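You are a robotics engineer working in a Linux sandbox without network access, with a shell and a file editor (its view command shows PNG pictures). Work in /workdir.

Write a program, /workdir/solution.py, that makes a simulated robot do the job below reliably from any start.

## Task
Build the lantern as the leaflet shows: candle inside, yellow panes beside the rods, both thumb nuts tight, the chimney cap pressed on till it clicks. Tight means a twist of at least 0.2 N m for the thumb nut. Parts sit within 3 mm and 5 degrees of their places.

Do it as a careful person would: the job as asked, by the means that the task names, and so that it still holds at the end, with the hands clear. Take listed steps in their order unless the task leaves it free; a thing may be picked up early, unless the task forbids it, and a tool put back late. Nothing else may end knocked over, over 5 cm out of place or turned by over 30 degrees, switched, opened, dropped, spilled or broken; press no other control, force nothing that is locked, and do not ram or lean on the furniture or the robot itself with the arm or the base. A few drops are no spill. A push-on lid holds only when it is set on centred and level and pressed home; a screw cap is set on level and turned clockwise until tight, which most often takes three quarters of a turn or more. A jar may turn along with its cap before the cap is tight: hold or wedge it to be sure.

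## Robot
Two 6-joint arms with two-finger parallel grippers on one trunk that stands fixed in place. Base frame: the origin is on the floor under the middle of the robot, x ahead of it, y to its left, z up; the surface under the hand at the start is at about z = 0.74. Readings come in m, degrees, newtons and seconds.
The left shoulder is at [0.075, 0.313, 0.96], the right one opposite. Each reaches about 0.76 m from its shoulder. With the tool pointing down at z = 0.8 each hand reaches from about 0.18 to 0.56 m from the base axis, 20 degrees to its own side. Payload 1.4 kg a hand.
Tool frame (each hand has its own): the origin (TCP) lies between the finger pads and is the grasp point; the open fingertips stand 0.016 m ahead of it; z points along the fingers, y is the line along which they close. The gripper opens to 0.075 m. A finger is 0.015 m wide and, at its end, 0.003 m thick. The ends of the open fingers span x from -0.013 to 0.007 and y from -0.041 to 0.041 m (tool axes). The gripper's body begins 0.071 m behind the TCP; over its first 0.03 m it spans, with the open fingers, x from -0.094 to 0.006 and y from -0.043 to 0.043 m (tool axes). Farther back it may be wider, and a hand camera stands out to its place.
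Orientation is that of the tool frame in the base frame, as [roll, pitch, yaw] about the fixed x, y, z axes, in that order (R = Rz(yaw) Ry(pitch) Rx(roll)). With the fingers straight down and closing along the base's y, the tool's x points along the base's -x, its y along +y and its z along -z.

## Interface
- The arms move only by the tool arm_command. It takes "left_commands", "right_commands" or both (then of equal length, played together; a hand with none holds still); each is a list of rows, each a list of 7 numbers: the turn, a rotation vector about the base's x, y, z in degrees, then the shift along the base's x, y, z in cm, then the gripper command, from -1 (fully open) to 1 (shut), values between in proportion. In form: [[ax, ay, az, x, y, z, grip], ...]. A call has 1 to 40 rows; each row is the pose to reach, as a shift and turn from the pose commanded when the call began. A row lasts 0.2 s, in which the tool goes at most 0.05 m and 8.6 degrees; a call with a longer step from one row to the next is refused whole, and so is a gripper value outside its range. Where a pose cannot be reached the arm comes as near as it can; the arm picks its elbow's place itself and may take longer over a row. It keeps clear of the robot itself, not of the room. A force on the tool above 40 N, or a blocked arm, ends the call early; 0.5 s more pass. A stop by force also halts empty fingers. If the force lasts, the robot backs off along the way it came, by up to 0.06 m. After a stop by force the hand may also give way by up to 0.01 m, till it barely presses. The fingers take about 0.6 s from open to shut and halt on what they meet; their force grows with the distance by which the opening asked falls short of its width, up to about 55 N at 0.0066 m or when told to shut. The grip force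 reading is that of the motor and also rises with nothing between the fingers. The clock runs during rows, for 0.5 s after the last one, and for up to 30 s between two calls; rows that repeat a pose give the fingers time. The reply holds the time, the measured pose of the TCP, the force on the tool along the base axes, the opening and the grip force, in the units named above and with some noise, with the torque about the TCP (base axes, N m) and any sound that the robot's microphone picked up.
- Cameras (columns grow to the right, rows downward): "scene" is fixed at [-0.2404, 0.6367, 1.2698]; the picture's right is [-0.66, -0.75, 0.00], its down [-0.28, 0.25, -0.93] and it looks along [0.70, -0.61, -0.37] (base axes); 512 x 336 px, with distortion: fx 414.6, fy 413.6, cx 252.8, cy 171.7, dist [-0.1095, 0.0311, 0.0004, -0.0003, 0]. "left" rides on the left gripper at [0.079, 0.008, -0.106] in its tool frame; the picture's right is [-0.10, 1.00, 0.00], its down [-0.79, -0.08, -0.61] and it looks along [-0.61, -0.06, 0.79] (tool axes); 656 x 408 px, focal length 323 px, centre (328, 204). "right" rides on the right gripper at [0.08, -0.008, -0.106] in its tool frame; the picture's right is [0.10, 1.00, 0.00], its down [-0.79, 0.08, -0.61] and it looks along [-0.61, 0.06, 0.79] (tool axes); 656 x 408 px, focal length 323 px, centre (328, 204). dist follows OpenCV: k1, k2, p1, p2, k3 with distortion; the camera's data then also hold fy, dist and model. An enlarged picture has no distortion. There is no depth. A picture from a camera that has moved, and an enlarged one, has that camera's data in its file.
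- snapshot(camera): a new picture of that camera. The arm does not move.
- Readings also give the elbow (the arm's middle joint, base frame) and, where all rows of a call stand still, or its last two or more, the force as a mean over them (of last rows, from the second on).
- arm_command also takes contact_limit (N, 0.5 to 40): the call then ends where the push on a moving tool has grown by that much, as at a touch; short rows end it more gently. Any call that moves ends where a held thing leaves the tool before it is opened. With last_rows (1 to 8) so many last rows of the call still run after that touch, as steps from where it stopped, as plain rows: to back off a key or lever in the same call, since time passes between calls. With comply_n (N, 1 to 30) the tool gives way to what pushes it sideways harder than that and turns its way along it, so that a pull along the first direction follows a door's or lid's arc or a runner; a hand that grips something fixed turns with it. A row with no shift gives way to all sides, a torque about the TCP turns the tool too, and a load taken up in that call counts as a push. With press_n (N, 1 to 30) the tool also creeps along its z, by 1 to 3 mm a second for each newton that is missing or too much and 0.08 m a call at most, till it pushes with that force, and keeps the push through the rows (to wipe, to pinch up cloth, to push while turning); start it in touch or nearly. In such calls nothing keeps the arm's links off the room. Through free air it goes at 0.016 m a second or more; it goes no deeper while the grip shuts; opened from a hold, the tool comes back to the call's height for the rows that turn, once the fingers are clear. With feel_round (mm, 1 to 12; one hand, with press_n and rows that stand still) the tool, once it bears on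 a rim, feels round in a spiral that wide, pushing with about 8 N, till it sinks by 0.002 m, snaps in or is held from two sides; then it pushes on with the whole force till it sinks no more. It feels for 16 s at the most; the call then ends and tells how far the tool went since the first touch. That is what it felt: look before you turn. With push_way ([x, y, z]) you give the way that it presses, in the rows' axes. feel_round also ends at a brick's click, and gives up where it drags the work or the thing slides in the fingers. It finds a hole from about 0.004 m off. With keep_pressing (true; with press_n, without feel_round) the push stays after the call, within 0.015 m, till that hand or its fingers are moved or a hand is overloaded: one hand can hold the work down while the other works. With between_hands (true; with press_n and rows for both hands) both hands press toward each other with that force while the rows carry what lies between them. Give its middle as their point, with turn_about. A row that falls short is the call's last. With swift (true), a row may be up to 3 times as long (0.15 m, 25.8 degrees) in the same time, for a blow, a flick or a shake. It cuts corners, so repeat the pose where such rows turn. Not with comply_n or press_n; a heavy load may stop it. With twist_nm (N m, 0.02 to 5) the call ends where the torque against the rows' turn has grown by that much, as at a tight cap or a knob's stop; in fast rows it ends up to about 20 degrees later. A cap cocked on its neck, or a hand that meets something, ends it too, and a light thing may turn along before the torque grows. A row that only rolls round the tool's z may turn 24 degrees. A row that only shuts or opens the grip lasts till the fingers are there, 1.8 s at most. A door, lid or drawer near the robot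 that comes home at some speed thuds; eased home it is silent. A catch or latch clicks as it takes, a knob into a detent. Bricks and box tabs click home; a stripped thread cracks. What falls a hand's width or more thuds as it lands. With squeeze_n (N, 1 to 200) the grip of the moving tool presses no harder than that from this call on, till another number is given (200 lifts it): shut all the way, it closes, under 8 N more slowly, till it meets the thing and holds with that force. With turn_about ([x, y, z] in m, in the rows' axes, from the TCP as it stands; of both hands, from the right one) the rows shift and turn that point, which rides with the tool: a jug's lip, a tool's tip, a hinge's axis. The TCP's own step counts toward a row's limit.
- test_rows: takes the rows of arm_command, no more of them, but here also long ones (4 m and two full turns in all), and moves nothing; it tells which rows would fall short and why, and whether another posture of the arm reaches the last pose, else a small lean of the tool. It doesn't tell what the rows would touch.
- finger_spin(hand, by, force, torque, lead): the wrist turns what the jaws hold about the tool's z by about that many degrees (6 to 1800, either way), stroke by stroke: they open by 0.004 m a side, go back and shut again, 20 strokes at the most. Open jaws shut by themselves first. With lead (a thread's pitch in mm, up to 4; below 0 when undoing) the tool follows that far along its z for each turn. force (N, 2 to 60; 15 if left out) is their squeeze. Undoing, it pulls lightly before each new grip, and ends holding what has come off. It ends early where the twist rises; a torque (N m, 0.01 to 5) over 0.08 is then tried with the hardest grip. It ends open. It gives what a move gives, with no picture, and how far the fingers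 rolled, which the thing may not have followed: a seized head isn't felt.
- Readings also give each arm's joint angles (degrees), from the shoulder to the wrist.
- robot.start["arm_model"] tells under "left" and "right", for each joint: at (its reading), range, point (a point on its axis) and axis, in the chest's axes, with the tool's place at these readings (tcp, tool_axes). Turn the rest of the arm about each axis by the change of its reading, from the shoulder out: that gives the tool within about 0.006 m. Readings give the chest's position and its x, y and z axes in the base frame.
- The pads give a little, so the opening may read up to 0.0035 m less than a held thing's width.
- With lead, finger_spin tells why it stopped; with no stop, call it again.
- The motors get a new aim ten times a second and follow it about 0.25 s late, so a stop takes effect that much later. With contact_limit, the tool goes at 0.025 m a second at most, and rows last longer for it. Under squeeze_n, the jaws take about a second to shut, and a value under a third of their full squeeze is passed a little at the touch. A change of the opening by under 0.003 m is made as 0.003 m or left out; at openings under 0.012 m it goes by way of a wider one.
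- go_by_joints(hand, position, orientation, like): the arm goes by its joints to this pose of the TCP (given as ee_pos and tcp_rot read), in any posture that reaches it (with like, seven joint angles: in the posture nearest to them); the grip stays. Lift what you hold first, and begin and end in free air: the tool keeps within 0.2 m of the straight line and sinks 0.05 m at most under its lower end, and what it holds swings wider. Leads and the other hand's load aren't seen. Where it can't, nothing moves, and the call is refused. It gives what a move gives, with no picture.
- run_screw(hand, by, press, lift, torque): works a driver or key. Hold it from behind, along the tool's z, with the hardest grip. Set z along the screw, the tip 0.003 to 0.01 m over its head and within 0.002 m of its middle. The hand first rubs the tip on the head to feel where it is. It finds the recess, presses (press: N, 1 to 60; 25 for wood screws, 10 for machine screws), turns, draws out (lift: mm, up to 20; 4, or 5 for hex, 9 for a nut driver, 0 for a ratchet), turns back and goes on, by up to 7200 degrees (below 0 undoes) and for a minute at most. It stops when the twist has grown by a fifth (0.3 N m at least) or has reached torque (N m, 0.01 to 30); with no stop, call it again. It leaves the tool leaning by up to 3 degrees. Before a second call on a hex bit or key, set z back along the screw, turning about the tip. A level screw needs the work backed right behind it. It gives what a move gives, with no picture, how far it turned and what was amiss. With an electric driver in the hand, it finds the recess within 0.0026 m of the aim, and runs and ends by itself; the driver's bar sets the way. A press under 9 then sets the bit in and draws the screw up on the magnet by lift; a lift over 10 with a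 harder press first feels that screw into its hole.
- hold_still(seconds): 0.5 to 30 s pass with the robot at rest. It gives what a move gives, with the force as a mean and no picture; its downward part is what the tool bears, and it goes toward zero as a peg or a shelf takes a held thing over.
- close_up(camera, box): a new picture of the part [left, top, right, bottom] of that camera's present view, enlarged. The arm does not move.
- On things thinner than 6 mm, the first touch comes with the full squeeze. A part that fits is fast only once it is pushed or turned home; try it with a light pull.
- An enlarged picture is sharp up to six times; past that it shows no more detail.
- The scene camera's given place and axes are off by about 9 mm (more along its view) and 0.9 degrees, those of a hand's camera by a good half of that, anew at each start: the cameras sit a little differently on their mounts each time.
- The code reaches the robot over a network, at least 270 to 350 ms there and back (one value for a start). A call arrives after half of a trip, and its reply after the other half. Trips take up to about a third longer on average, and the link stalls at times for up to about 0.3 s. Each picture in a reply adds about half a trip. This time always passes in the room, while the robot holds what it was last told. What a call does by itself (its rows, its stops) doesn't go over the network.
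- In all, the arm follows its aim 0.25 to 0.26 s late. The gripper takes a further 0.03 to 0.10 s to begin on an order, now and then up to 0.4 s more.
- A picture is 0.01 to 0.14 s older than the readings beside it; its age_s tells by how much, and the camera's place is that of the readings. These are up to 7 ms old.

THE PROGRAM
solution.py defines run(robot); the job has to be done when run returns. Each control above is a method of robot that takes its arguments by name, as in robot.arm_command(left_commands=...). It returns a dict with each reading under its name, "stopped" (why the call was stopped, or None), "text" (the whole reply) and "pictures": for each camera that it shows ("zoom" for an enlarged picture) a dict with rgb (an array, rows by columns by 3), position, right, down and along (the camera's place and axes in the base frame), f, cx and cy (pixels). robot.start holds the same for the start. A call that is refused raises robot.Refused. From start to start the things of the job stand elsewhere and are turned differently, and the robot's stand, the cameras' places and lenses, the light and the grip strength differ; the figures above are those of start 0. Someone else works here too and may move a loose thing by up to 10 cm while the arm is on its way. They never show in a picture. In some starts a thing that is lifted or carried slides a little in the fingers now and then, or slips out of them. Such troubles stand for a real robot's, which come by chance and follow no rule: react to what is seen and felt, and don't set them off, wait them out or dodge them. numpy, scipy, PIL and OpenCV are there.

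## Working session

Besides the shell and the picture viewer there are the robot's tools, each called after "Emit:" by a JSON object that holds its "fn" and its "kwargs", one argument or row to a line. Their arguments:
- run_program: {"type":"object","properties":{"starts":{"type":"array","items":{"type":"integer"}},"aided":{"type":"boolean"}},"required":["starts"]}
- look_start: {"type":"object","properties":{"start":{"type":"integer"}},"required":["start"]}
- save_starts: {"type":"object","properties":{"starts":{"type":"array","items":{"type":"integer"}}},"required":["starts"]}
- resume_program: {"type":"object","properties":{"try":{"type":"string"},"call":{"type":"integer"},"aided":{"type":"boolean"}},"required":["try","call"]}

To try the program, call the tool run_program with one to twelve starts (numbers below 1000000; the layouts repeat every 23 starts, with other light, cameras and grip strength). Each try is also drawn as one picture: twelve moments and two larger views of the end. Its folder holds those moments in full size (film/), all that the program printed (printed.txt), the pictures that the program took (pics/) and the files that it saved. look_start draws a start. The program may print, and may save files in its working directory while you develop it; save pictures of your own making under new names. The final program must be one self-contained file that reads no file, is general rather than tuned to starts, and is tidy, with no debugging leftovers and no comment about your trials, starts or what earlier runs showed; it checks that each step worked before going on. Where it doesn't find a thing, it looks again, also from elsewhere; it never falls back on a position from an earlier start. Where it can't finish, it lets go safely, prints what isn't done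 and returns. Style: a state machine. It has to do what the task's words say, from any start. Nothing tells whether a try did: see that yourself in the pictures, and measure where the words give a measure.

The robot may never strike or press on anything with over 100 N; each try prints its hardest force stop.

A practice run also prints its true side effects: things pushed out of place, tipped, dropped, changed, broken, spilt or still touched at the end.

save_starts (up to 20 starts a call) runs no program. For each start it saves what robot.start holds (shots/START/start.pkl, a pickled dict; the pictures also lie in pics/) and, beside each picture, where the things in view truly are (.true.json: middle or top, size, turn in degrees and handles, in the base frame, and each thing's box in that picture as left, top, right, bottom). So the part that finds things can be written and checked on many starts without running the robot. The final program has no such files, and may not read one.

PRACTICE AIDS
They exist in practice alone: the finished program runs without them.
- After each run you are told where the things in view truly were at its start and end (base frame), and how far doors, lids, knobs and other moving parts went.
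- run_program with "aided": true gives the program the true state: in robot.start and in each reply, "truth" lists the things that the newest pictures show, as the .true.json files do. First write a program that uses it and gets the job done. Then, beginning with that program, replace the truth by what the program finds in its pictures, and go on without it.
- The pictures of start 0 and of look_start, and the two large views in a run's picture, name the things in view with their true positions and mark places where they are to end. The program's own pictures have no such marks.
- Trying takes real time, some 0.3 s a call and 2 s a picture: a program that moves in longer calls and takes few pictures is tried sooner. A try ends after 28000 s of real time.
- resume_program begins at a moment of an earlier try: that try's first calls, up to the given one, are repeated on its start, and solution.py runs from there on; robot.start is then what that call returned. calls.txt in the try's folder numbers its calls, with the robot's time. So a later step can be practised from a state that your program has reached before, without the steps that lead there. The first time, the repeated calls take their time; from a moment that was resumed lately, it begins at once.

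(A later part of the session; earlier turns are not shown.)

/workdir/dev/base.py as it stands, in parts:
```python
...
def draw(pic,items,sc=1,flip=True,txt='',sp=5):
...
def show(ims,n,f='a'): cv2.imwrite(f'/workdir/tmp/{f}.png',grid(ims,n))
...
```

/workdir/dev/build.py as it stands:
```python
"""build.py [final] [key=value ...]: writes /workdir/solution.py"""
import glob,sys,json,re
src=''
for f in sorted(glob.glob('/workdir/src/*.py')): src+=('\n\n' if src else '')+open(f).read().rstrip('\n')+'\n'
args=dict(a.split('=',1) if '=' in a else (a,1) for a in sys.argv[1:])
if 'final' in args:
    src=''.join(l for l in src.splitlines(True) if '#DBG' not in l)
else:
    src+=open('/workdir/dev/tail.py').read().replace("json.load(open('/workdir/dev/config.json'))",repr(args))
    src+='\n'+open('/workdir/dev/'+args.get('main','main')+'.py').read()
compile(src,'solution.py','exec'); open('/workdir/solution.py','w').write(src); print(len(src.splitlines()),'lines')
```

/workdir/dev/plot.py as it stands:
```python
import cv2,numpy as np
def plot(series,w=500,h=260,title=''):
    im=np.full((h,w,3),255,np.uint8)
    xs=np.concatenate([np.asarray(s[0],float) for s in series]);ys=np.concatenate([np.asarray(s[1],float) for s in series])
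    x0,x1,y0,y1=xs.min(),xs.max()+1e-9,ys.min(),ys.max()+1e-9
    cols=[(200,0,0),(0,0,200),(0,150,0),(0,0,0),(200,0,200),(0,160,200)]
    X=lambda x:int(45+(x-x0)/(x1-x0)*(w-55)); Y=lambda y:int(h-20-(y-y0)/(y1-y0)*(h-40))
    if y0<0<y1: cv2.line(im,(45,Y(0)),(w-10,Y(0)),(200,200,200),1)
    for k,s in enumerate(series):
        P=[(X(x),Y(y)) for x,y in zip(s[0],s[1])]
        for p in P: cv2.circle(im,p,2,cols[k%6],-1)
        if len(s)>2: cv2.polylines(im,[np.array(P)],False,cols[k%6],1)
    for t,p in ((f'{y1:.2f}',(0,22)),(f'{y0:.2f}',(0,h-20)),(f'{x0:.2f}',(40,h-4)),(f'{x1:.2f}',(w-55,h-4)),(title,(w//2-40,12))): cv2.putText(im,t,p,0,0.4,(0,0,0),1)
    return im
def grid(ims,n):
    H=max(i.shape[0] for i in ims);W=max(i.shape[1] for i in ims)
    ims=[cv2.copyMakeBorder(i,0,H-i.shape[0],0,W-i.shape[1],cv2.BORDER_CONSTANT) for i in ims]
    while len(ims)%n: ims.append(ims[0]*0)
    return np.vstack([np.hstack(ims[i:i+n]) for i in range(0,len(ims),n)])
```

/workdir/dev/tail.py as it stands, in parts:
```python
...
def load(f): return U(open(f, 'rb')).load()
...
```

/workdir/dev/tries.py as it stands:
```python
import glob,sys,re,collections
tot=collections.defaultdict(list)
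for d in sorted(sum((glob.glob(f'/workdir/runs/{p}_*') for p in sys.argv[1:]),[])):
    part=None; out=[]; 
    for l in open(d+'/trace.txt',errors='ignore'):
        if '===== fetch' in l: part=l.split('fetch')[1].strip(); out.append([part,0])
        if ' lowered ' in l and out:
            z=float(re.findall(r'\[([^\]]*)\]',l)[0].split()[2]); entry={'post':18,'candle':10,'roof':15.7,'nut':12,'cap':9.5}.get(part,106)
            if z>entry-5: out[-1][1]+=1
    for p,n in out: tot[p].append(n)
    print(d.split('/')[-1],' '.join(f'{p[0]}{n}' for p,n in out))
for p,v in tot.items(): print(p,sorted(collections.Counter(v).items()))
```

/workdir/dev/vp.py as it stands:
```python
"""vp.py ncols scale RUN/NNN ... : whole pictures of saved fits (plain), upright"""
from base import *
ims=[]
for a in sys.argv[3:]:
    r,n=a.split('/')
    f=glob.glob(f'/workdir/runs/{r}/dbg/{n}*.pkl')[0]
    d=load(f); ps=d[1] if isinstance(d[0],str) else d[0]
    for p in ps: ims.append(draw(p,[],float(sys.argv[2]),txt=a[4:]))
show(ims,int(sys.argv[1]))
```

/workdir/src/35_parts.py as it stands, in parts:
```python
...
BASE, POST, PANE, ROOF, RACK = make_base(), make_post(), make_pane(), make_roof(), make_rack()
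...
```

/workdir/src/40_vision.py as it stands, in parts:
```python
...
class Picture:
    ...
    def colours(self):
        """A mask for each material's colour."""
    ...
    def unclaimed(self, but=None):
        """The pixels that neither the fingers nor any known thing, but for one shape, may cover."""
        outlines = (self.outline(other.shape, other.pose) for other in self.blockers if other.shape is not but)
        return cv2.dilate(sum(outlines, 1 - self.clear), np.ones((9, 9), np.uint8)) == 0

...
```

```bash
cd /workdir; grep -av " anchor share 0.[89]\| step \| stroke " runs/059_start310/trace.txt | cut -c1-170 | head -70
```

```text
433 t1015/1315/1 ===== insert 
437 t1020 anchor share 0.73 n 450 [[292.4  -7.5 740.8] yaw -88.5 lean 1.0] [-8.97  8.03  0.81  0.01  0.99 -0.15] 
437 t1020 observe nut share 0.70 n 74 [[265.5  50.2 894. ] yaw -58.5 lean 4.6] [ 0.6  -1.55 -2.63  0.17 -0.74 -0.01]  
437 t1020 TROUBLE insert the nut has tipped in the fingers
437 t1020/1341/10 ===== recover 
442 t1042/1368/10 ===== find 
442 t1042/1368/10 ===== choose 
442 t1042/1368/10 ===== fetch nut
445 t1052 refresh nut share 0.94 n 145 [[ 296.1 -269.   739.6] yaw -90.0 lean 0.1] [-1.9  -2.13 -0.41 -0.09 -0.03  0.  ]
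446 t1057 at grasp [ 0.34 -0.14 -0.68 -0.14 -0.04  0.03]
448 t1060 shut 0.0235 [ 0.42 -0.21 -0.19 -0.14 -0.04 -0.07]
449 t1062/1386/11 ===== insert 
453 t1074 observe nut share 0.96 n 60 [[282.   61.7 899.9] yaw 166.6 lean 0.3] [ 1.44 -0.7  -0.83 -0.31 -0.21 -0.  ]  
454 t1079 poised [ 0.1734 -0.5347  0.0248]
455 t1081 lowered [-0.1104  1.0814  5.8273] [0.06, -0.13, -0.65, 0.61, 0.08, 0.05]
457 t1081 observe nut share 0.97 n 58 [[282.3  63.6 880.3] yaw 166.7 lean 0.4] [-0.15  0.26  0.39 -0.24 -0.23 -0.  ]  
457 t1081/1414/13 ===== tighten 
545 t1280/1723/14 ===== find 
545 t1280/1723/14 ===== review 
552 t1297 observe roof share 0.95 n 1332 [[286.  -17.8 870.2] yaw 92.0 lean 0.4] [-0.29 -0.36 -0.06  0.35  0.09  0.07]  
552 t1297/1740/16 ===== find 
556 t1304 seen_at nut share 0.98 n 251 [[283.2  62.7 874.2] yaw -88.1 lean 0.3] [ 0.36  1.01  0.17 -0.32 -0.06  0.  ] 0.8783
556 t1304/1746/17 ===== choose 
556 t1304/1746/17 ===== fetch nut
558 t1312 refresh nut share 0.91 n 147 [[ 487.8 -330.6  749.7] yaw -0.1 lean 0.4] [-4.59 -0.15 -0.1   0.1  -0.02 -0.05]
559 t1316 at grasp [ 1.14  0.65  0.14  0.09 -0.09 -0.28]
561 t1320 shut 0.0248 [-0.1   0.43 -0.04 -0.02 -0.28 -0.17]
562 t1321/1758/18 ===== insert 
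566 t1331 observe nut share 0.99 n 53 [[289.9 -97.3 899. ] yaw 76.9 lean 0.2] [-0.96  0.25  0.16  0.13  0.03 -0.  ]  
567 t1336 poised [-0.02   -0.0635 -0.399 ]
568 t1338 lowered [ 1.2569 -0.4549  5.411 ] [-0.1, 0.14, -0.96, 1.03, -0.15, 0.16]
570 t1338 observe nut share 1.00 n 48 [[287.6 -97.1 879.8] yaw 77.0 lean 0.6] [ 0.35  0.59  0.23  0.14  0.21 -0.  ]  
570 t1338/1785/22 ===== tighten 
664 t1544/2157/23 ===== find 
664 t1544/2157/23 ===== review 
670 t1556 observe roof share 0.96 n 1258 [[286.  -16.9 870.2] yaw 91.9 lean 0.3] [ 0.04  0.13 -0.05  0.28 -0.07  0.1 ]  
670 t1556/2174/27 ===== find 
674 t1566 seen_at nut share 0.98 n 253 [[287.5 -97.1 874.1] yaw -88.3 lean 0.4] [ 0.88  0.19  0.06 -0.35 -0.16 -0.01] 0.9132
674 t1566/2182/28 ===== choose 
674 t1566/2182/29 ===== fetch cap
676 t1573 refresh cap share 0.96 n 152 [[ 482.  -411.3  749.2] yaw -0.1 lean 0.4] [-5.08  0.5   0.62  0.02 -0.02 -0.07]
677 t1577 at grasp [ 0.16 -0.54 -0.51  0.16  0.1  -0.04]
679 t1580 shut 0.033 [-0.08 -0.44 -0.87  0.16  0.1  -0.04]
680 t1582/2196/29 ===== insert 
684 t1592 observe cap share 0.99 n 82 [[284.4 -16.9 953.1] yaw 76.6 lean 0.2] [-0.82  1.1   1.14  0.15  0.5  -0.  ]  
685 t1597 poised [-0.2358  0.1787  1.5736]
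686 t1599 lowered [ 0.804  -0.4518  1.6898] [-0.04, -0.16, -0.28, 0.28, -0.22, -0.06]
688 t1599 observe cap share 0.99 n 81 [[285.8 -17.3 925.8] yaw 76.5 lean 0.5] [-0.07 -0.29  0.06 -0.23 -0.12 -0.  ]  
688 t1599/2220/32 ===== press 
695 t1624 press 3 [ 0.9097 -0.5941 -2.9032]  [0.9, 0.5, 1.8] 26.2
696 t1626 press 6 [ 1.0898 -0.6851 -3.3988]  [-1.7, -2.6, 4.5] 26.4
697 t1627 press 9 [ 1.7162 -1.1963 -3.9964]  [1.9, 1.5, 9.5] 26.5
698 t1628 press 12 [ 1.6975 -1.085  -4.4682]  [-0.8, -0.5, 10.5] 26.7
699 t1630 press 15 [ 2.2155 -1.0958 -4.6629]  [1.5, 0.9, 14.8] 26.9
700 t1631 press 18 [ 2.6254 -1.2902 -5.1028]  [0.4, 0.5, 16.7] 27
701 t1633 press 21 [ 1.8879 -0.774  -5.7025]  [0.4, 0.4, 19.9] 27.4
702 t1634 press 24 [ 1.7101 -1.7859 -7.6786]  snap [0.8, 0.5, 22.7] 27.5
705 t1639/2278/32 ===== find 
705 t1639/2278/32 ===== review 
712 t1655 observe roof share 0.96 n 1117 [[285.6 -17.1 870.2] yaw 91.9 lean 0.3] [-0.01 -0.05 -0.13  0.27 -0.08  0.  ]  
712 t1655/2296/38 ===== find 
716 t1664 seen_at cap share 0.99 n 248 [[286.2 -17.9 924.6] yaw -88.3 lean 0.6] [ 1.58  1.74  0.55  0.29  0.51 -0.03] 0.9181
716 t1664/2303/39 ===== choose 
716 t1664/2303/39 ===== withdraw 
718 t1673 END
```

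```bash
cd /workdir; python3 dev/build.py setbacks=7
```

```text
2808 lines
```

Emit:
{"fn": "run_program", "kwargs": {
  "starts": [319,320,321,322,323,324,325,326,327,328]
}}

```text
start 319: the program ran to its end; ended at 1592 s after 679 calls; force stops 0; side effects: none; picture: runs/060_start319/film.png
truly, at the start (base frame, m): lantern base middle [0.481, 0.041, 0.813], turned -97.0 degrees; grooved post middle [0.625, 0.274, 0.812], turned -79.0 degrees; grooved post middle [0.58, 0.265, 0.812], turned -79.0 degrees; grooved post middle [0.535, 0.257, 0.812], turned -79.0 degrees; grooved post middle [0.49, 0.248, 0.812], turned -79.0 degrees; red glass pane middle [0.604, 0.377, 0.802], turned -79.0 degrees; red glass pane middle [0.559, 0.369, 0.802], turned -79.0 degrees; yellow glass pane middle [0.517, 0.361, 0.802], turned -79.0 degrees; yellow glass pane middle [0.472, 0.352, 0.802], turned -79.0 degrees; pillar candle middle [0.513, -0.113, 0.78], turned -146.0 degrees; lantern roof middle [0.619, -0.242, 0.781], turned 178.0 degrees; thumb nut middle [0.418, -0.168, 0.747], turned 121.0 degrees; thumb nut middle [0.485, -0.237, 0.757], turned 90.0 degrees; chimney cap middle [0.488, -0.373, 0.752], turned -162.0 degrees; striped cloth middle [0.477, -0.515, 0.761], its own corners [[0.583, -0.501, 0.753], [0.55, -0.593, 0.741], [0.472, -0.566, 0.788], [0.414, -0.419, 0.741]], 25% lying open; teal t-shirt middle [0.503, 0.589, 0.772], its own corners (two of the hem, then the upper outer ends) [[0.424, 0.585, 0.741], [0.496, 0.593, 0.741], [0.552, 0.491, 0.741], [0.448, 0.666, 0.741]], the middle of its top edge [0.587, 0.567, 0.745], 20% lying open
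truly, at the end (base frame, m): lantern base middle [0.273, -0.012, 0.813], turned -95.0 degrees; grooved post middle [0.227, 0.042, 0.808], turned 175.0 degrees; grooved post middle [0.327, 0.033, 0.808], turned -95.0 degrees; grooved post middle [0.218, -0.057, 0.808], turned 175.0 degrees; grooved post middle [0.318, -0.066, 0.808], turned 175.0 degrees; red glass pane middle [0.223, -0.008, 0.816], turned 85.0 degrees; red glass pane middle [0.322, -0.017, 0.816], turned 85.0 degrees; yellow glass pane middle [0.277, 0.038, 0.816], turned 175.0 degrees; yellow glass pane middle [0.269, -0.061, 0.816], turned 175.0 degrees; pillar candle middle [0.272, -0.012, 0.794], turned -122.0 degrees; lantern roof middle [0.272, -0.011, 0.901], turned -95.0 degrees; thumb nut middle [0.28, 0.068, 0.882], turned -141.0 degrees; thumb nut middle [0.265, -0.092, 0.882], turned 106.0 degrees; chimney cap middle [0.272, -0.011, 0.936], turned -94.0 degrees; pane stand middle [0.545, 0.325, 0.757], turned -79.0 degrees; striped cloth middle [0.477, -0.515, 0.761], its own corners [[0.583, -0.501, 0.753], [0.55, -0.593, 0.741], [0.472, -0.566, 0.788], [0.414, -0.419, 0.741]], 25% lying open

start 320: the program ran to its end; ended at 1552 s after 704 calls; force stops 0; side effects: none; picture: runs/060_start320/film.png
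truly, at the start (base frame, m): lantern base middle [0.507, -0.042, 0.813], turned -92.0 degrees; grooved post middle [0.593, 0.136, 0.812], turned -95.0 degrees; grooved post middle [0.547, 0.141, 0.812], turned -95.0 degrees; grooved post middle [0.501, 0.145, 0.812], turned -95.0 degrees; grooved post middle [0.456, 0.149, 0.812], turned -95.0 degrees; red glass pane middle [0.601, 0.242, 0.802], turned -95.0 degrees; red glass pane middle [0.555, 0.246, 0.802], turned -95.0 degrees; yellow glass pane middle [0.513, 0.25, 0.802], turned -95.0 degrees; yellow glass pane middle [0.467, 0.254, 0.802], turned -95.0 degrees; pillar candle middle [0.454, -0.162, 0.769], turned -14.0 degrees; lantern roof middle [0.64, -0.3, 0.781], turned 5.0 degrees; thumb nut middle [0.442, -0.278, 0.752], turned 0.0 degrees; thumb nut middle [0.485, -0.337, 0.757], turned 90.0 degrees; chimney cap middle [0.484, -0.436, 0.757], turned 40.0 degrees; teal t-shirt middle [0.503, 0.489, 0.772], its own corners (two of the hem, then the upper outer ends) [[0.424, 0.485, 0.741], [0.496, 0.493, 0.741], [0.552, 0.391, 0.741], [0.448, 0.566, 0.741]], the middle of its top edge [0.587, 0.466, 0.745], 20% lying open; square parts board middle [0.56, -0.31, 0.745], turned -90.0 degrees
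truly, at the end (base frame, m): lantern base middle [0.278, -0.017, 0.813], turned -93.0 degrees; grooved post middle [0.231, 0.035, 0.808], turned 177.0 degrees; grooved post middle [0.331, 0.031, 0.808], turned -93.0 degrees; grooved post middle [0.226, -0.064, 0.808], turned 178.0 degrees; grooved post middle [0.326, -0.069, 0.808], turned 177.0 degrees; red glass pane middle [0.229, -0.014, 0.816], turned 87.0 degrees; red glass pane middle [0.329, -0.018, 0.816], turned 87.0 degrees; yellow glass pane middle [0.281, 0.034, 0.816], turned -2.0 degrees; yellow glass pane middle [0.276, -0.067, 0.816], turned -3.0 degrees; pillar candle middle [0.278, -0.017, 0.794], turned 15.0 degrees; lantern roof middle [0.279, -0.016, 0.901], turned 88.0 degrees; thumb nut middle [0.275, -0.097, 0.882], turned 0.0 degrees; thumb nut middle [0.282, 0.063, 0.882], turned -86.0 degrees; chimney cap middle [0.279, -0.016, 0.936], turned 177.0 degrees; pane stand middle [0.535, 0.206, 0.757], turned -95.0 degrees; teal t-shirt middle [0.503, 0.489, 0.772], its own corners (two of the hem, then the upper outer ends) [[0.424, 0.485, 0.741], [0.496, 0.493, 0.741], [0.552, 0.391, 0.741], [0.448, 0.566, 0.741]], the middle of its top edge [0.587, 0.466, 0.745], 20% lying open

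start 321: the program ran to its end; ended at 1472 s after 617 calls; force stops 0; side effects: none; picture: runs/060_start321/film.png
truly, at the start (base frame, m): lantern base middle [0.494, 0.069, 0.813], turned -84.0 degrees; grooved post middle [0.622, 0.244, 0.812], turned -89.0 degrees; grooved post middle [0.576, 0.243, 0.812], turned -89.0 degrees; grooved post middle [0.53, 0.242, 0.812], turned -89.0 degrees; grooved post middle [0.484, 0.242, 0.812], turned -89.0 degrees; red glass pane middle [0.619, 0.35, 0.802], turned -89.0 degrees; red glass pane middle [0.573, 0.349, 0.802], turned -89.0 degrees; yellow glass pane middle [0.53, 0.348, 0.802], turned -89.0 degrees; yellow glass pane middle [0.484, 0.348, 0.802], turned -89.0 degrees; pillar candle middle [0.419, -0.093, 0.77], turned -133.0 degrees; lantern roof middle [0.64, -0.268, 0.781], turned -178.0 degrees; thumb nut middle [0.416, -0.21, 0.747], turned 98.0 degrees; thumb nut middle [0.485, -0.237, 0.757], turned 90.0 degrees; chimney cap middle [0.432, -0.37, 0.752], turned 103.0 degrees; teal t-shirt middle [0.503, 0.589, 0.772], its own corners (two of the hem, then the upper outer ends) [[0.424, 0.585, 0.741], [0.496, 0.593, 0.741], [0.552, 0.491, 0.741], [0.448, 0.666, 0.741]], the middle of its top edge [0.587, 0.566, 0.745], 20% lying open; square parts board middle [0.56, -0.21, 0.745], turned -90.0 degrees
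truly, at the end (base frame, m): lantern base middle [0.28, -0.019, 0.813], turned -84.0 degrees; grooved post middle [0.223, 0.023, 0.808], turned -174.0 degrees; grooved post middle [0.326, 0.036, 0.808], turned -174.0 degrees; grooved post middle [0.236, -0.074, 0.808], turned -174.0 degrees; grooved post middle [0.337, -0.064, 0.808], turned -174.0 degrees; red glass pane middle [0.277, 0.016, 0.815], turned 103.0 degrees; red glass pane middle [0.332, -0.014, 0.816], turned 96.0 degrees; yellow glass pane middle [0.413, 0.349, 0.802], turned -91.0 degrees; yellow glass pane middle [0.367, 0.35, 0.802], turned -91.0 degrees; pillar candle middle [0.279, -0.02, 0.794], turned -128.0 degrees; lantern roof middle [0.64, -0.268, 0.781], turned -178.0 degrees; thumb nut middle [0.416, -0.21, 0.747], turned 98.0 degrees; thumb nut middle [0.485, -0.237, 0.757], turned 90.0 degrees; chimney cap middle [0.432, -0.37, 0.752], turned 103.0 degrees; pane stand middle [0.438, 0.309, 0.757], turned -91.0 degrees; square parts board middle [0.56, -0.21, 0.745], turned -90.0 degrees

start 322: the program ran to its end; ended at 1461 s after 639 calls; force stops 0; side effects: none; picture: runs/060_start322/film.png
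truly, at the start (base frame, m): lantern base middle [0.486, 0.076, 0.813], turned -106.0 degrees; grooved post middle [0.592, 0.258, 0.812], turned -90.0 degrees; grooved post middle [0.546, 0.258, 0.812], turned -90.0 degrees; grooved post middle [0.5, 0.258, 0.812], turned -90.0 degrees; grooved post middle [0.454, 0.257, 0.812], turned -90.0 degrees; red glass pane middle [0.589, 0.364, 0.802], turned -90.0 degrees; red glass pane middle [0.543, 0.364, 0.802], turned -90.0 degrees; yellow glass pane middle [0.501, 0.364, 0.802], turned -90.0 degrees; yellow glass pane middle [0.455, 0.363, 0.802], turned -90.0 degrees; pillar candle middle [0.371, -0.104, 0.77], turned -67.0 degrees; lantern roof middle [0.603, -0.239, 0.781], turned -95.0 degrees; thumb nut middle [0.39, -0.193, 0.747], turned 150.0 degrees; thumb nut middle [0.491, -0.257, 0.757], turned 85.0 degrees; chimney cap middle [0.479, -0.353, 0.757], turned 7.0 degrees; square parts board middle [0.568, -0.236, 0.745], turned -95.0 degrees; teal t-shirt middle [0.503, 0.589, 0.772], its own corners (two of the hem, then the upper outer ends) [[0.424, 0.585, 0.741], [0.496, 0.593, 0.741], [0.552, 0.491, 0.741], [0.448, 0.666, 0.741]], the middle of its top edge [0.587, 0.566, 0.745], 20% lying open
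truly, at the end (base frame, m): lantern base middle [0.28, -0.015, 0.813], turned -101.0 degrees; grooved post middle [0.241, 0.044, 0.808], turned -101.0 degrees; grooved post middle [0.221, -0.054, 0.808], turned 169.0 degrees; grooved post middle [0.339, 0.024, 0.808], turned -101.0 degrees; grooved post middle [0.319, -0.074, 0.808], turned 169.0 degrees; red glass pane middle [0.231, -0.005, 0.816], turned 79.0 degrees; red glass pane middle [0.329, -0.025, 0.816], turned 79.0 degrees; yellow glass pane middle [0.289, 0.034, 0.816], turned 169.0 degrees; yellow glass pane middle [0.27, -0.064, 0.816], turned 169.0 degrees; pillar candle middle [0.279, -0.015, 0.794], turned -79.0 degrees; lantern roof middle [0.28, -0.014, 0.901], turned -101.0 degrees; thumb nut middle [0.296, 0.064, 0.882], turned 90.0 degrees; thumb nut middle [0.264, -0.093, 0.882], turned 95.0 degrees; chimney cap middle [0.28, -0.014, 0.936], turned 128.0 degrees; pane stand middle [0.521, 0.321, 0.757], turned -90.0 degrees; striped cloth middle [0.477, -0.515, 0.761], its own corners [[0.583, -0.501, 0.753], [0.55, -0.593, 0.741], [0.472, -0.566, 0.788], [0.414, -0.419, 0.741]], 25% lying open

start 323: the program ran to its end; ended at 1410 s after 618 calls; force stops 0; side effects: none; picture: runs/060_start323/film.png
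truly, at the start (base frame, m): lantern base middle [0.475, 0.079, 0.813], turned -76.0 degrees; grooved post middle [0.577, 0.245, 0.812], turned -98.0 degrees; grooved post middle [0.532, 0.251, 0.812], turned -98.0 degrees; grooved post middle [0.486, 0.258, 0.812], turned -98.0 degrees; grooved post middle [0.441, 0.264, 0.812], turned -98.0 degrees; red glass pane middle [0.591, 0.35, 0.802], turned -98.0 degrees; red glass pane middle [0.545, 0.356, 0.802], turned -98.0 degrees; yellow glass pane middle [0.503, 0.363, 0.802], turned -98.0 degrees; yellow glass pane middle [0.457, 0.369, 0.802], turned -98.0 degrees; pillar candle middle [0.4, -0.108, 0.77], turned -123.0 degrees; lantern roof middle [0.632, -0.312, 0.781], turned -157.0 degrees; thumb nut middle [0.503, -0.176, 0.757], turned 30.0 degrees; chimney cap middle [0.446, -0.32, 0.758], turned 8.0 degrees; striped cloth middle [0.477, -0.515, 0.761], its own corners [[0.583, -0.501, 0.753], [0.55, -0.593, 0.741], [0.472, -0.566, 0.788], [0.414, -0.419, 0.741]], 25% lying open; teal t-shirt middle [0.503, 0.589, 0.772], its own corners (two of the hem, then the upper outer ends) [[0.424, 0.585, 0.741], [0.496, 0.593, 0.741], [0.552, 0.491, 0.741], [0.448, 0.666, 0.741]], the middle of its top edge [0.587, 0.566, 0.745], 20% lying open; square parts board middle [0.565, -0.227, 0.745], turned -88.0 degrees
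truly, at the end (base frame, m): lantern base middle [0.274, -0.014, 0.813], turned -81.0 degrees; grooved post middle [0.217, 0.027, 0.808], turned -171.0 degrees; grooved post middle [0.315, 0.044, 0.808], turned -170.0 degrees; grooved post middle [0.233, -0.072, 0.808], turned -170.0 degrees; grooved post middle [0.332, -0.055, 0.808], turned -171.0 degrees; red glass pane middle [0.225, -0.022, 0.816], turned 100.0 degrees; red glass pane middle [0.323, -0.006, 0.816], turned 99.0 degrees; yellow glass pane middle [0.266, 0.035, 0.816], turned -170.0 degrees; yellow glass pane middle [0.282, -0.063, 0.816], turned -170.0 degrees; pillar candle middle [0.274, -0.014, 0.794], turned -114.0 degrees; lantern roof middle [0.273, -0.013, 0.901], turned -81.0 degrees; thumb nut middle [0.287, -0.093, 0.882], turned 17.0 degrees; thumb nut middle [0.261, 0.065, 0.882], turned -144.0 degrees; chimney cap middle [0.273, -0.013, 0.936], turned 62.0 degrees; pane stand middle [0.521, 0.317, 0.757], turned -98.0 degrees; striped cloth middle [0.477, -0.515, 0.761], its own corners [[0.583, -0.501, 0.753], [0.55, -0.593, 0.741], [0.472, -0.566, 0.788], [0.414, -0.419, 0.741]], 25% lying open

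start 324: the program ran to its end; ended at 1494 s after 667 calls; force stops 0; side effects: none; picture: runs/060_start324/film.png
truly, at the start (base frame, m): lantern base middle [0.494, 0.018, 0.813], turned -111.0 degrees; grooved post middle [0.603, 0.204, 0.812], turned -81.0 degrees; grooved post middle [0.557, 0.197, 0.812], turned -81.0 degrees; grooved post middle [0.512, 0.189, 0.812], turned -81.0 degrees; grooved post middle [0.466, 0.182, 0.812], turned -81.0 degrees; red glass pane middle [0.584, 0.308, 0.802], turned -81.0 degrees; red glass pane middle [0.539, 0.301, 0.802], turned -81.0 degrees; yellow glass pane middle [0.497, 0.294, 0.802], turned -81.0 degrees; yellow glass pane middle [0.451, 0.287, 0.802], turned -81.0 degrees; pillar candle middle [0.415, -0.225, 0.77], turned 141.0 degrees; lantern roof middle [0.646, -0.326, 0.781], turned 176.0 degrees; thumb nut middle [0.501, -0.243, 0.757], turned 38.0 degrees; thumb nut middle [0.485, -0.287, 0.757], turned 90.0 degrees; chimney cap middle [0.494, -0.414, 0.752], turned 11.0 degrees; square parts board middle [0.56, -0.26, 0.745], turned -90.0 degrees; teal t-shirt middle [0.503, 0.539, 0.772], its own corners (two of the hem, then the upper outer ends) [[0.424, 0.535, 0.741], [0.496, 0.543, 0.741], [0.552, 0.441, 0.741], [0.448, 0.616, 0.741]], the middle of its top edge [0.587, 0.517, 0.745], 20% lying open
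truly, at the end (base frame, m): lantern base middle [0.276, -0.016, 0.813], turned -102.0 degrees; grooved post middle [0.237, 0.043, 0.808], turned -102.0 degrees; grooved post middle [0.217, -0.055, 0.808], turned 169.0 degrees; grooved post middle [0.335, 0.022, 0.808], turned -102.0 degrees; grooved post middle [0.315, -0.075, 0.808], turned -102.0 degrees; red glass pane middle [0.227, -0.006, 0.816], turned -102.0 degrees; red glass pane middle [0.325, -0.027, 0.816], turned -102.0 degrees; yellow glass pane middle [0.286, 0.033, 0.816], turned -12.0 degrees; yellow glass pane middle [0.265, -0.065, 0.816], turned -12.0 degrees; pillar candle middle [0.275, -0.016, 0.794], turned 145.0 degrees; lantern roof middle [0.275, -0.015, 0.901], turned -102.0 degrees; thumb nut middle [0.26, -0.095, 0.882], turned 62.0 degrees; thumb nut middle [0.292, 0.062, 0.882], turned 149.0 degrees; chimney cap middle [0.275, -0.015, 0.936], turned 93.0 degrees; pane stand middle [0.526, 0.258, 0.757], turned -81.0 degrees; square parts board middle [0.56, -0.26, 0.745], turned -90.0 degrees

start 325: the program ran to its end; ended at 1574 s after 698 calls; force stops 0; side effects: none; picture: runs/060_start325/film.png
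truly, at the start (base frame, m): lantern base middle [0.466, 0.041, 0.813], turned -108.0 degrees; grooved post middle [0.62, 0.25, 0.812], turned -91.0 degrees; grooved post middle [0.574, 0.25, 0.812], turned -91.0 degrees; grooved post middle [0.528, 0.251, 0.812], turned -91.0 degrees; grooved post middle [0.482, 0.251, 0.812], turned -91.0 degrees; red glass pane middle [0.619, 0.356, 0.802], turned -91.0 degrees; red glass pane middle [0.573, 0.356, 0.802], turned -91.0 degrees; yellow glass pane middle [0.53, 0.357, 0.802], turned -91.0 degrees; yellow glass pane middle [0.484, 0.357, 0.802], turned -91.0 degrees; pillar candle middle [0.525, -0.171, 0.78], turned 169.0 degrees; lantern roof middle [0.644, -0.244, 0.781], turned 98.0 degrees; thumb nut middle [0.419, -0.192, 0.747], turned 139.0 degrees; thumb nut middle [0.477, -0.231, 0.757], turned 92.0 degrees; chimney cap middle [0.489, -0.341, 0.752], turned -132.0 degrees; square parts board middle [0.551, -0.202, 0.745], turned -88.0 degrees; teal t-shirt middle [0.503, 0.589, 0.772], its own corners (two of the hem, then the upper outer ends) [[0.424, 0.585, 0.741], [0.496, 0.593, 0.741], [0.552, 0.491, 0.741], [0.448, 0.666, 0.741]], the middle of its top edge [0.587, 0.567, 0.745], 20% lying open
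truly, at the end (base frame, m): lantern base middle [0.287, -0.013, 0.813], turned -104.0 degrees; grooved post middle [0.25, 0.048, 0.808], turned -104.0 degrees; grooved post middle [0.226, -0.049, 0.808], turned 166.0 degrees; grooved post middle [0.347, 0.023, 0.808], turned -104.0 degrees; grooved post middle [0.323, -0.074, 0.808], turned -104.0 degrees; red glass pane middle [0.238, -0.001, 0.816], turned 76.0 degrees; red glass pane middle [0.335, -0.026, 0.816], turned 76.0 degrees; yellow glass pane middle [0.299, 0.036, 0.816], turned 166.0 degrees; yellow glass pane middle [0.274, -0.061, 0.816], turned 166.0 degrees; pillar candle middle [0.286, -0.013, 0.794], turned -146.0 degrees; lantern roof middle [0.287, -0.013, 0.901], turned 76.0 degrees; thumb nut middle [0.306, 0.064, 0.882], turned 56.0 degrees; thumb nut middle [0.267, -0.091, 0.882], turned 91.0 degrees; chimney cap middle [0.287, -0.013, 0.936], turned -128.0 degrees; pane stand middle [0.549, 0.315, 0.757], turned -90.0 degrees; striped cloth middle [0.477, -0.515, 0.761], its own corners [[0.583, -0.501, 0.753], [0.55, -0.593, 0.741], [0.472, -0.566, 0.788], [0.414, -0.419, 0.741]], 25% lying open

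start 326: the program ran to its end; ended at 1693 s after 802 calls; force stops 0; side effects: none; picture: runs/060_start326/film.png
truly, at the start (base frame, m): lantern base middle [0.464, 0.115, 0.813], turned -102.0 degrees; grooved post middle [0.599, 0.283, 0.812], turned -93.0 degrees; grooved post middle [0.553, 0.285, 0.812], turned -93.0 degrees; grooved post middle [0.507, 0.288, 0.812], turned -93.0 degrees; grooved post middle [0.461, 0.29, 0.812], turned -93.0 degrees; red glass pane middle [0.602, 0.389, 0.802], turned -93.0 degrees; red glass pane middle [0.556, 0.391, 0.802], turned -93.0 degrees; yellow glass pane middle [0.514, 0.393, 0.802], turned -93.0 degrees; yellow glass pane middle [0.468, 0.396, 0.802], turned -93.0 degrees; pillar candle middle [0.401, -0.082, 0.77], turned 16.0 degrees; lantern roof middle [0.626, -0.247, 0.781], turned -57.0 degrees; thumb nut middle [0.459, -0.099, 0.757], turned -152.0 degrees; thumb nut middle [0.485, -0.187, 0.757], turned 90.0 degrees; chimney cap middle [0.471, -0.319, 0.752], turned 43.0 degrees; striped cloth middle [0.477, -0.465, 0.761], its own corners [[0.583, -0.451, 0.753], [0.55, -0.543, 0.741], [0.472, -0.516, 0.788], [0.414, -0.369, 0.741]], 25% lying open; teal t-shirt middle [0.503, 0.639, 0.772], its own corners (two of the hem, then the upper outer ends) [[0.424, 0.635, 0.741], [0.496, 0.643, 0.741], [0.552, 0.541, 0.741], [0.448, 0.716, 0.741]], the middle of its top edge [0.587, 0.616, 0.745], 20% lying open
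truly, at the end (base frame, m): lantern base middle [0.285, -0.009, 0.813], turned -103.0 degrees; grooved post middle [0.247, 0.051, 0.808], turned -104.0 degrees; grooved post middle [0.225, -0.046, 0.808], turned 167.0 degrees; grooved post middle [0.345, 0.029, 0.808], turned -103.0 degrees; grooved post middle [0.322, -0.069, 0.808], turned -103.0 degrees; red glass pane middle [0.236, 0.002, 0.816], turned 77.0 degrees; red glass pane middle [0.334, -0.02, 0.816], turned 77.0 degrees; yellow glass pane middle [0.296, 0.04, 0.816], turned 167.0 degrees; yellow glass pane middle [0.274, -0.058, 0.816], turned 167.0 degrees; pillar candle middle [0.284, -0.009, 0.794], turned 48.0 degrees; lantern roof middle [0.286, -0.01, 0.901], turned -103.0 degrees; thumb nut middle [0.267, -0.087, 0.882], turned 120.0 degrees; thumb nut middle [0.303, 0.069, 0.882], turned -49.0 degrees; chimney cap middle [0.286, -0.01, 0.936], turned 31.0 degrees; striped cloth middle [0.477, -0.465, 0.761], its own corners [[0.583, -0.451, 0.753], [0.55, -0.543, 0.741], [0.472, -0.516, 0.788], [0.414, -0.369, 0.741]], 25% lying open; pane stand middle [0.537, 0.35, 0.757], turned -93.0 degrees

start 327: the program ran to its end; ended at 1562 s after 679 calls; force stops 0; side effects: none; picture: runs/060_start327/film.png
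truly, at the start (base frame, m): lantern base middle [0.505, 0.171, 0.813], turned -76.0 degrees; grooved post middle [0.561, 0.338, 0.812], turned -108.0 degrees; grooved post middle [0.517, 0.352, 0.812], turned -108.0 degrees; grooved post middle [0.473, 0.367, 0.812], turned -108.0 degrees; grooved post middle [0.43, 0.381, 0.812], turned -108.0 degrees; red glass pane middle [0.592, 0.439, 0.802], turned -108.0 degrees; red glass pane middle [0.549, 0.453, 0.802], turned -108.0 degrees; yellow glass pane middle [0.508, 0.467, 0.802], turned -108.0 degrees; yellow glass pane middle [0.464, 0.481, 0.802], turned -108.0 degrees; pillar candle middle [0.397, 0.013, 0.77], turned 75.0 degrees; lantern roof middle [0.595, -0.11, 0.781], turned -90.0 degrees; thumb nut middle [0.383, -0.076, 0.747], turned -153.0 degrees; thumb nut middle [0.485, -0.137, 0.757], turned 90.0 degrees; chimney cap middle [0.466, -0.255, 0.752], turned 95.0 degrees; striped cloth middle [0.477, -0.415, 0.761], its own corners [[0.583, -0.401, 0.753], [0.55, -0.493, 0.741], [0.472, -0.466, 0.788], [0.414, -0.319, 0.741]], 25% lying open; teal t-shirt middle [0.503, 0.689, 0.772], its own corners (two of the hem, then the upper outer ends) [[0.424, 0.685, 0.741], [0.496, 0.693, 0.741], [0.552, 0.591, 0.741], [0.448, 0.766, 0.741]], the middle of its top edge [0.587, 0.667, 0.745], 20% lying open
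truly, at the end (base frame, m): lantern base middle [0.29, -0.016, 0.813], turned -78.0 degrees; grooved post middle [0.231, 0.023, 0.808], turned -168.0 degrees; grooved post middle [0.329, 0.044, 0.808], turned -169.0 degrees; grooved post middle [0.251, -0.075, 0.808], turned -168.0 degrees; grooved post middle [0.349, -0.054, 0.808], turned -169.0 degrees; red glass pane middle [0.241, -0.026, 0.816], turned 102.0 degrees; red glass pane middle [0.339, -0.005, 0.816], turned 102.0 degrees; yellow glass pane middle [0.28, 0.034, 0.816], turned -168.0 degrees; yellow glass pane middle [0.301, -0.064, 0.816], turned -168.0 degrees; pillar candle middle [0.29, -0.015, 0.794], turned -4.0 degrees; lantern roof middle [0.291, -0.015, 0.901], turned -78.0 degrees; thumb nut middle [0.274, 0.063, 0.882], turned 136.0 degrees; thumb nut middle [0.307, -0.094, 0.882], turned 96.0 degrees; chimney cap middle [0.291, -0.015, 0.936], turned 138.0 degrees; striped cloth middle [0.477, -0.415, 0.761], its own corners [[0.583, -0.401, 0.753], [0.55, -0.493, 0.741], [0.472, -0.466, 0.788], [0.414, -0.319, 0.741]], 25% lying open; pane stand middle [0.517, 0.421, 0.757], turned -108.0 degrees

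start 328: the program ran to its end; ended at 1492 s after 660 calls; force stops 0; side effects: none; picture: runs/060_start328/film.png
truly, at the start (base frame, m): lantern base middle [0.489, -0.001, 0.813], turned -61.0 degrees; grooved post middle [0.608, 0.204, 0.812], turned -88.0 degrees; grooved post middle [0.562, 0.202, 0.812], turned -88.0 degrees; grooved post middle [0.516, 0.201, 0.812], turned -88.0 degrees; grooved post middle [0.47, 0.199, 0.812], turned -88.0 degrees; red glass pane middle [0.602, 0.31, 0.802], turned -88.0 degrees; red glass pane middle [0.556, 0.308, 0.802], turned -88.0 degrees; yellow glass pane middle [0.513, 0.307, 0.802], turned -88.0 degrees; yellow glass pane middle [0.467, 0.305, 0.802], turned -88.0 degrees; pillar candle middle [0.394, -0.208, 0.77], turned 93.0 degrees; lantern roof middle [0.653, -0.309, 0.781], turned 152.0 degrees; thumb nut middle [0.388, -0.264, 0.747], turned 54.0 degrees; thumb nut middle [0.485, -0.287, 0.757], turned 90.0 degrees; chimney cap middle [0.464, -0.413, 0.752], turned -77.0 degrees; teal t-shirt middle [0.503, 0.539, 0.772], its own corners (two of the hem, then the upper outer ends) [[0.424, 0.535, 0.741], [0.496, 0.543, 0.741], [0.552, 0.441, 0.741], [0.448, 0.616, 0.741]], the middle of its top edge [0.587, 0.517, 0.745], 20% lying open; square parts board middle [0.56, -0.26, 0.745], turned -90.0 degrees
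truly, at the end (base frame, m): lantern base middle [0.276, -0.016, 0.813], turned -82.0 degrees; grooved post middle [0.219, 0.026, 0.808], turned -171.0 degrees; grooved post middle [0.318, 0.041, 0.808], turned -171.0 degrees; grooved post middle [0.234, -0.073, 0.808], turned -171.0 degrees; grooved post middle [0.333, -0.058, 0.808], turned -172.0 degrees; red glass pane middle [0.227, -0.024, 0.816], turned -82.0 degrees; red glass pane middle [0.325, -0.009, 0.816], turned -82.0 degrees; yellow glass pane middle [0.268, 0.033, 0.816], turned 9.0 degrees; yellow glass pane middle [0.283, -0.065, 0.816], turned 9.0 degrees; pillar candle middle [0.275, -0.016, 0.794], turned 117.0 degrees; lantern roof middle [0.275, -0.015, 0.901], turned -81.0 degrees; thumb nut middle [0.288, -0.095, 0.882], turned -86.0 degrees; thumb nut middle [0.264, 0.063, 0.882], turned -172.0 degrees; chimney cap middle [0.275, -0.015, 0.936], turned -24.0 degrees; pane stand middle [0.538, 0.265, 0.757], turned -87.0 degrees; square parts board middle [0.56, -0.26, 0.745], turned -90.0 degrees
```

```bash
cd /workdir; for r in runs/060_*; do echo "$(basename $r) $(grep -a TROUBLE $r/trace.txt | cut -c1-110 | head -4 | tr '\n' ';')"; done; python3 dev/tries.py 060 | tail -7; grep -a -n "fetch red" runs/060_start321/trace.txt
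```

```text
060_start319 
060_start320 
060_start321 237 t543 TROUBLE insert stopped in row 32 (left hand): the held thing left the tool; the commanded pose is now;297 t684 TROUBLE find not to be seen: red pane;353 t821 TROUBLE find not to be seen: red pane;401 t934 TROUBLE find not to be seen: red pane;
060_start322 
060_start323 
060_start324 341 t734 TROUBLE fetch the nut is not where it was;615 t1362 TROUBLE insert right hand out of reach, approached as far as the arm can;
060_start325 
060_start326 325 t702 TROUBLE fetch the nut is not where it was;741 t1560 TROUBLE insert stopped in row 3 (right hand): the held thing left the tool; the commanded pose is no;
060_start327 77 t184 TROUBLE draw_base the fingers met something on their way to the base;96 t230 TROUBLE draw_base the fingers met something on their way to the base;
060_start328 350 t762 TROUBLE insert stopped in row 1 (right hand): the held thing left the tool; the commanded pose is now;357 t782 TROUBLE fetch the nut is not where it was;
candle [(0, 9), (1, 1)]
post [(0, 25), (1, 10), (2, 3), (3, 2)]
red pane [(0, 19), (1, 1)]
yellow pane [(0, 18)]
roof [(0, 9)]
nut [(0, 21), (4, 1)]
cap [(0, 8), (1, 3)]
171:199 t436/540/35 ===== fetch red pane
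198:228 t510/656/41 ===== fetch red pane
```

```bash
cd /workdir; awk '$1>=228 && $1<=300' runs/060_start321/trace.txt | cut -c1-230; grep -a -E "^#(23[2-9]) " runs/060_start321/replies.txt | cut -c1-330; cd dev; ls ../runs/060_start321/dbg | awk -F_ '$1>=236 && $1<=300' | xargs
```

```text
228 t510 anchor share 0.92 n 1165 [[285.6 -15.7 740.2] yaw -83.4 lean 0.1] [-0.36  0.67  0.22  0.03  0.08  0.13] 
228 t510 observe red pane share 0.95 n 110 [[335.  -10.5 763.3] yaw -83.5 lean 0.1] [ 0.    0.25 -0.7  -0.07  0.09  0.01]  
228 t510/656/41 ===== choose 
228 t510/656/41 ===== fetch red pane
231 t523 refresh rack share 0.81 n 267 [[441.1 314.  739.2] yaw -0.2 lean 0.6] [-0.15 -0.47 -0.34 -0.2   0.03  0.02]
232 t528 at grasp [ 0.61 -0.97 -0.26  0.22 -0.08 -0.13]
234 t530 shut 0.0026 [-0.01 -0.38  0.15  0.02 -0.08 -0.12]
235 t533/676/41 ===== insert 
237 t543 TROUBLE insert stopped in row 32 (left hand): the held thing left the tool; the commanded pose is now the measured one
237 t543/692/42 ===== recover 
240 t548/695/42 ===== find 
245 t560 seen_at red pane share 0.30 n 160 [[233.9 -21.8 763.7] yaw -83.3 lean 0.3] [-0.17 -1.46 -0.29  0.04 -0.34  0.22] 0.144
249 t569 seen_at red pane share 0.04 n 386 [[512.5 354.3 753.7] yaw 89.9 lean 0.5] [ 0.43 -2.08  5.33 -0.09 -0.09  0.02] 0
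257 t587 identify red pane share 0.50 n 178 [[312.9 -22.6 747. ] yaw -67.8 lean 37.7]  [(0.35, 'red pane', 38), (0.17, 'red pane', 61)]
259 t595 candidates ['red pane'] []
261 t598 candidates ['red pane'] []
263 t602 candidates ['red pane'] []
265 t606 candidates ['red pane'] []
267 t610 candidates ['red pane'] []
269 t613 candidates ['red pane'] []
271 t617 candidates ['red pane'] [(0.04, [393.0, -475.0, 792.0]), (0.04, [440.0, -458.0, 792.0])]
279 t634 identify red pane share 0.33 n 183 [[ 465.7 -455.4  862.8] yaw 172.3 lean 82.1]  [(np.float64(0.14), 'red pane', 82), (np.float64(0.12), 'red pane', 51)]
287 t656 identify red pane share 0.34 n 80 [[ 252.  -577.8  801.1] yaw -12.0 lean 46.3]  [(np.float64(0.0), 'red pane', 46), (np.float64(0.0), 'red pane', 80)]
289 t667 candidates ['red pane'] [(0.05, [450.0, -463.0, 792.0])]
297 t684 identify red pane share 0.20 n 201 [[ 328.9 -311.7  796.5] yaw -169.3 lean 64.1]  [(np.float64(0.06), 'red pane', 64), (np.float64(0.05), 'red pane', 49)]
297 t684 TROUBLE find not to be seen: red pane
297 t684/831/63 ===== recover 
297 t684/831/63 ===== find 
#232 arm_command {'left_commands': 15} t: 527.8 | left_ee_pos: [0.5115, 0.3489, 0.8391] | left_tcp_rot: [177.9, 13.4, -87.9] | left_force: [3.9, 0.2, -0.1] | left_moment: [-0.01, -0.04, -0.02] | left_opening: 0.0246 | left_gripper_force: 0.1 | left_joint angles: [-6.7, 47.7, 0.0, 68.1, 65.3, 103.5, 85.8] | right_ee_pos: [0.245, 
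#233 arm_command {'left_commands': 1, 'squeeze_n': 25} t: 529.0 | left_ee_pos: [0.5115, 0.3501, 0.8388] | left_tcp_rot: [177.9, 13.4, -87.7] | left_force: [6.1, 0.3, 1.2] | left_moment: [0.01, 0.1, -0.08] | left_opening: 0.0126 | left_gripper_force: 0.0 | left_joint angles: [-6.8, 47.7, 0.0, 68.1, 65.2, 103.5, 85.8] | right_ee_p
#234 arm_command {'left_commands': 2} t: 530.3 | left_ee_pos: [0.5109, 0.3496, 0.8389] | left_tcp_rot: [177.7, 13.4, -87.9] | left_force: [-0.7, 0.0, 0.2] | left_mean force: [-4.64, 0.25, 0.09] | left_moment: [-0.02, -0.02, 0.0] | left_opening: 0.0026 | left_gripper_force: 24.8 | left_joint angles: [-6.8, 47.8, 0.0, 68.1, 65.4, 
#235 arm_command {'left_commands': 7} t: 532.7 | left_ee_pos: [0.5098, 0.3493, 0.8871] | left_tcp_rot: [177.6, 13.4, -87.9] | left_force: [1.1, 0.0, -1.3] | left_moment: [-0.03, -0.03, -0.02] | left_opening: 0.002 | left_gripper_force: 21.7 | left_joint angles: [-6.7, 45.9, 0.0, 60.3, 75.2, 103.5, 85.8] | right_ee_pos: [0.245, -
#236 arm_command {'right_commands': 5} t: 535.5 | left_ee_pos: [0.51, 0.3494, 0.887] | left_tcp_rot: [177.6, 13.4, -87.9] | left_force: [-0.5, -0.6, -1.9] | left_moment: [-0.01, -0.01, -0.02] | left_opening: 0.002 | left_gripper_force: 21.4 | left_joint angles: [-6.7, 46.0, 0.0, 60.2, 75.2, 103.5, 85.8] | right_ee_pos: [0.258, -
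#237 arm_command {'left_commands': 32} t: 543.3 | left_ee_pos: [0.252, -0.0057, 0.9941] | left_tcp_rot: [-177.1, 14.1, 105.7] | left_force: [-1.8, 0.2, -0.3] | left_moment: [0.0, -0.04, 0.08] | left_opening: 0.0 | left_gripper_force: 44.7 | left_joint angles: [56.7, 17.3, 0.0, 80.5, 69.6, 83.0, -17.2] | right_ee_pos: [0.2581, -0
#238 arm_command {'left_commands': 2} t: 544.6 | left_ee_pos: [0.2517, -0.0057, 0.9953] | left_tcp_rot: [-177.0, 14.1, 105.6] | left_force: [-1.8, 0.8, -0.7] | left_moment: [-0.05, -0.03, 0.03] | left_opening: 0.0 | left_gripper_force: 44.2 | left_joint angles: [56.7, 17.3, 0.0, 80.2, 69.9, 82.9, -17.2] | right_ee_pos: [0.2581, 
#239 arm_command {'left_commands': 1} t: 545.7 | left_ee_pos: [0.2514, -0.0059, 0.9953] | left_tcp_rot: [-177.0, 14.2, 105.6] | left_force: [-0.3, 0.5, -0.1] | left_moment: [-0.01, 0.03, 0.0] | left_opening: 0.015 | left_gripper_force: 0.1 | left_joint angles: [56.8, 17.3, 0.0, 80.3, 69.8, 82.8, -17.2] | right_ee_pos: [0.2581, -
245_seen_at_red_pane.pkl 249_seen_at_red_pane.pkl 257_identify_red_pane.pkl 279_identify_red_pane.pkl 287_identify_red_pane.pkl 297_identify_red_pane.pkl
```

```bash
cd /workdir/dev; cat > t9.py <<'E'
from base import *
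ims=[]
for r,n in (('060_start321','257'),('058_start309','256')):
    f=glob.glob(f'/workdir/runs/{r}/dbg/{n}*.pkl')[0]
    label,pics,shape,fit,more,truth=load(f)
    print(more)
    for p in pics:
        im=draw(p,[],0.62,flip=False)
        m=cv2.resize((p.colours['red']).astype(np.uint8),im.shape[1::-1],interpolation=cv2.INTER_NEAREST)
        u=cv2.resize((p.unclaimed(RACK)).astype(np.uint8),im.shape[1::-1],interpolation=cv2.INTER_NEAREST)
        cv2.drawContours(im,cv2.findContours(m,cv2.RETR_LIST,cv2.CHAIN_APPROX_NONE)[0],-1,(0,255,255),1)
        cv2.drawContours(im,cv2.findContours(u,cv2.RETR_LIST,cv2.CHAIN_APPROX_NONE)[0],-1,(255,128,0),1)
        ims.append(im[::-1,::-1].copy())
show(ims,4)
E
python3 t9.py
```

```text
((array([0.3833, 0.1701, 0.78  ]),), [(0.35, 'red pane', 38), (0.17, 'red pane', 61)])
((array([0.3831, 0.1682, 0.78  ]),), [(np.float64(0.06), 'red pane', 88), (np.float64(0.05), 'red pane', 49)])
```

View /workdir/tmp/a.png

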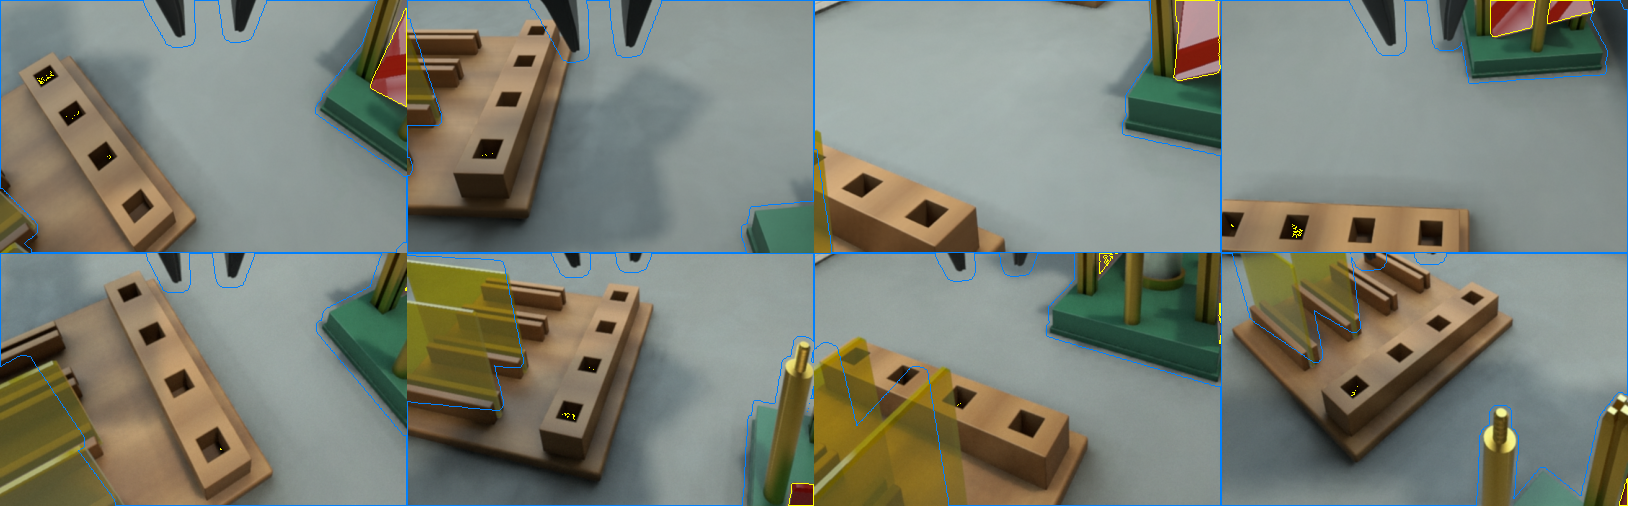

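```bash
cd /workdir/dev; python3 vp.py 2 0.9 060_start321/245_seen; ls ../runs/060_start321/film | head -20
```

```text
00_0s.png
01_43s.png
02_102s.png
03_145s.png
04_228s.png
05_326s.png
06_508s.png
07_703s.png
08_876s.png
09_1031s.png
10_1284s.png
11_1472s.png
```

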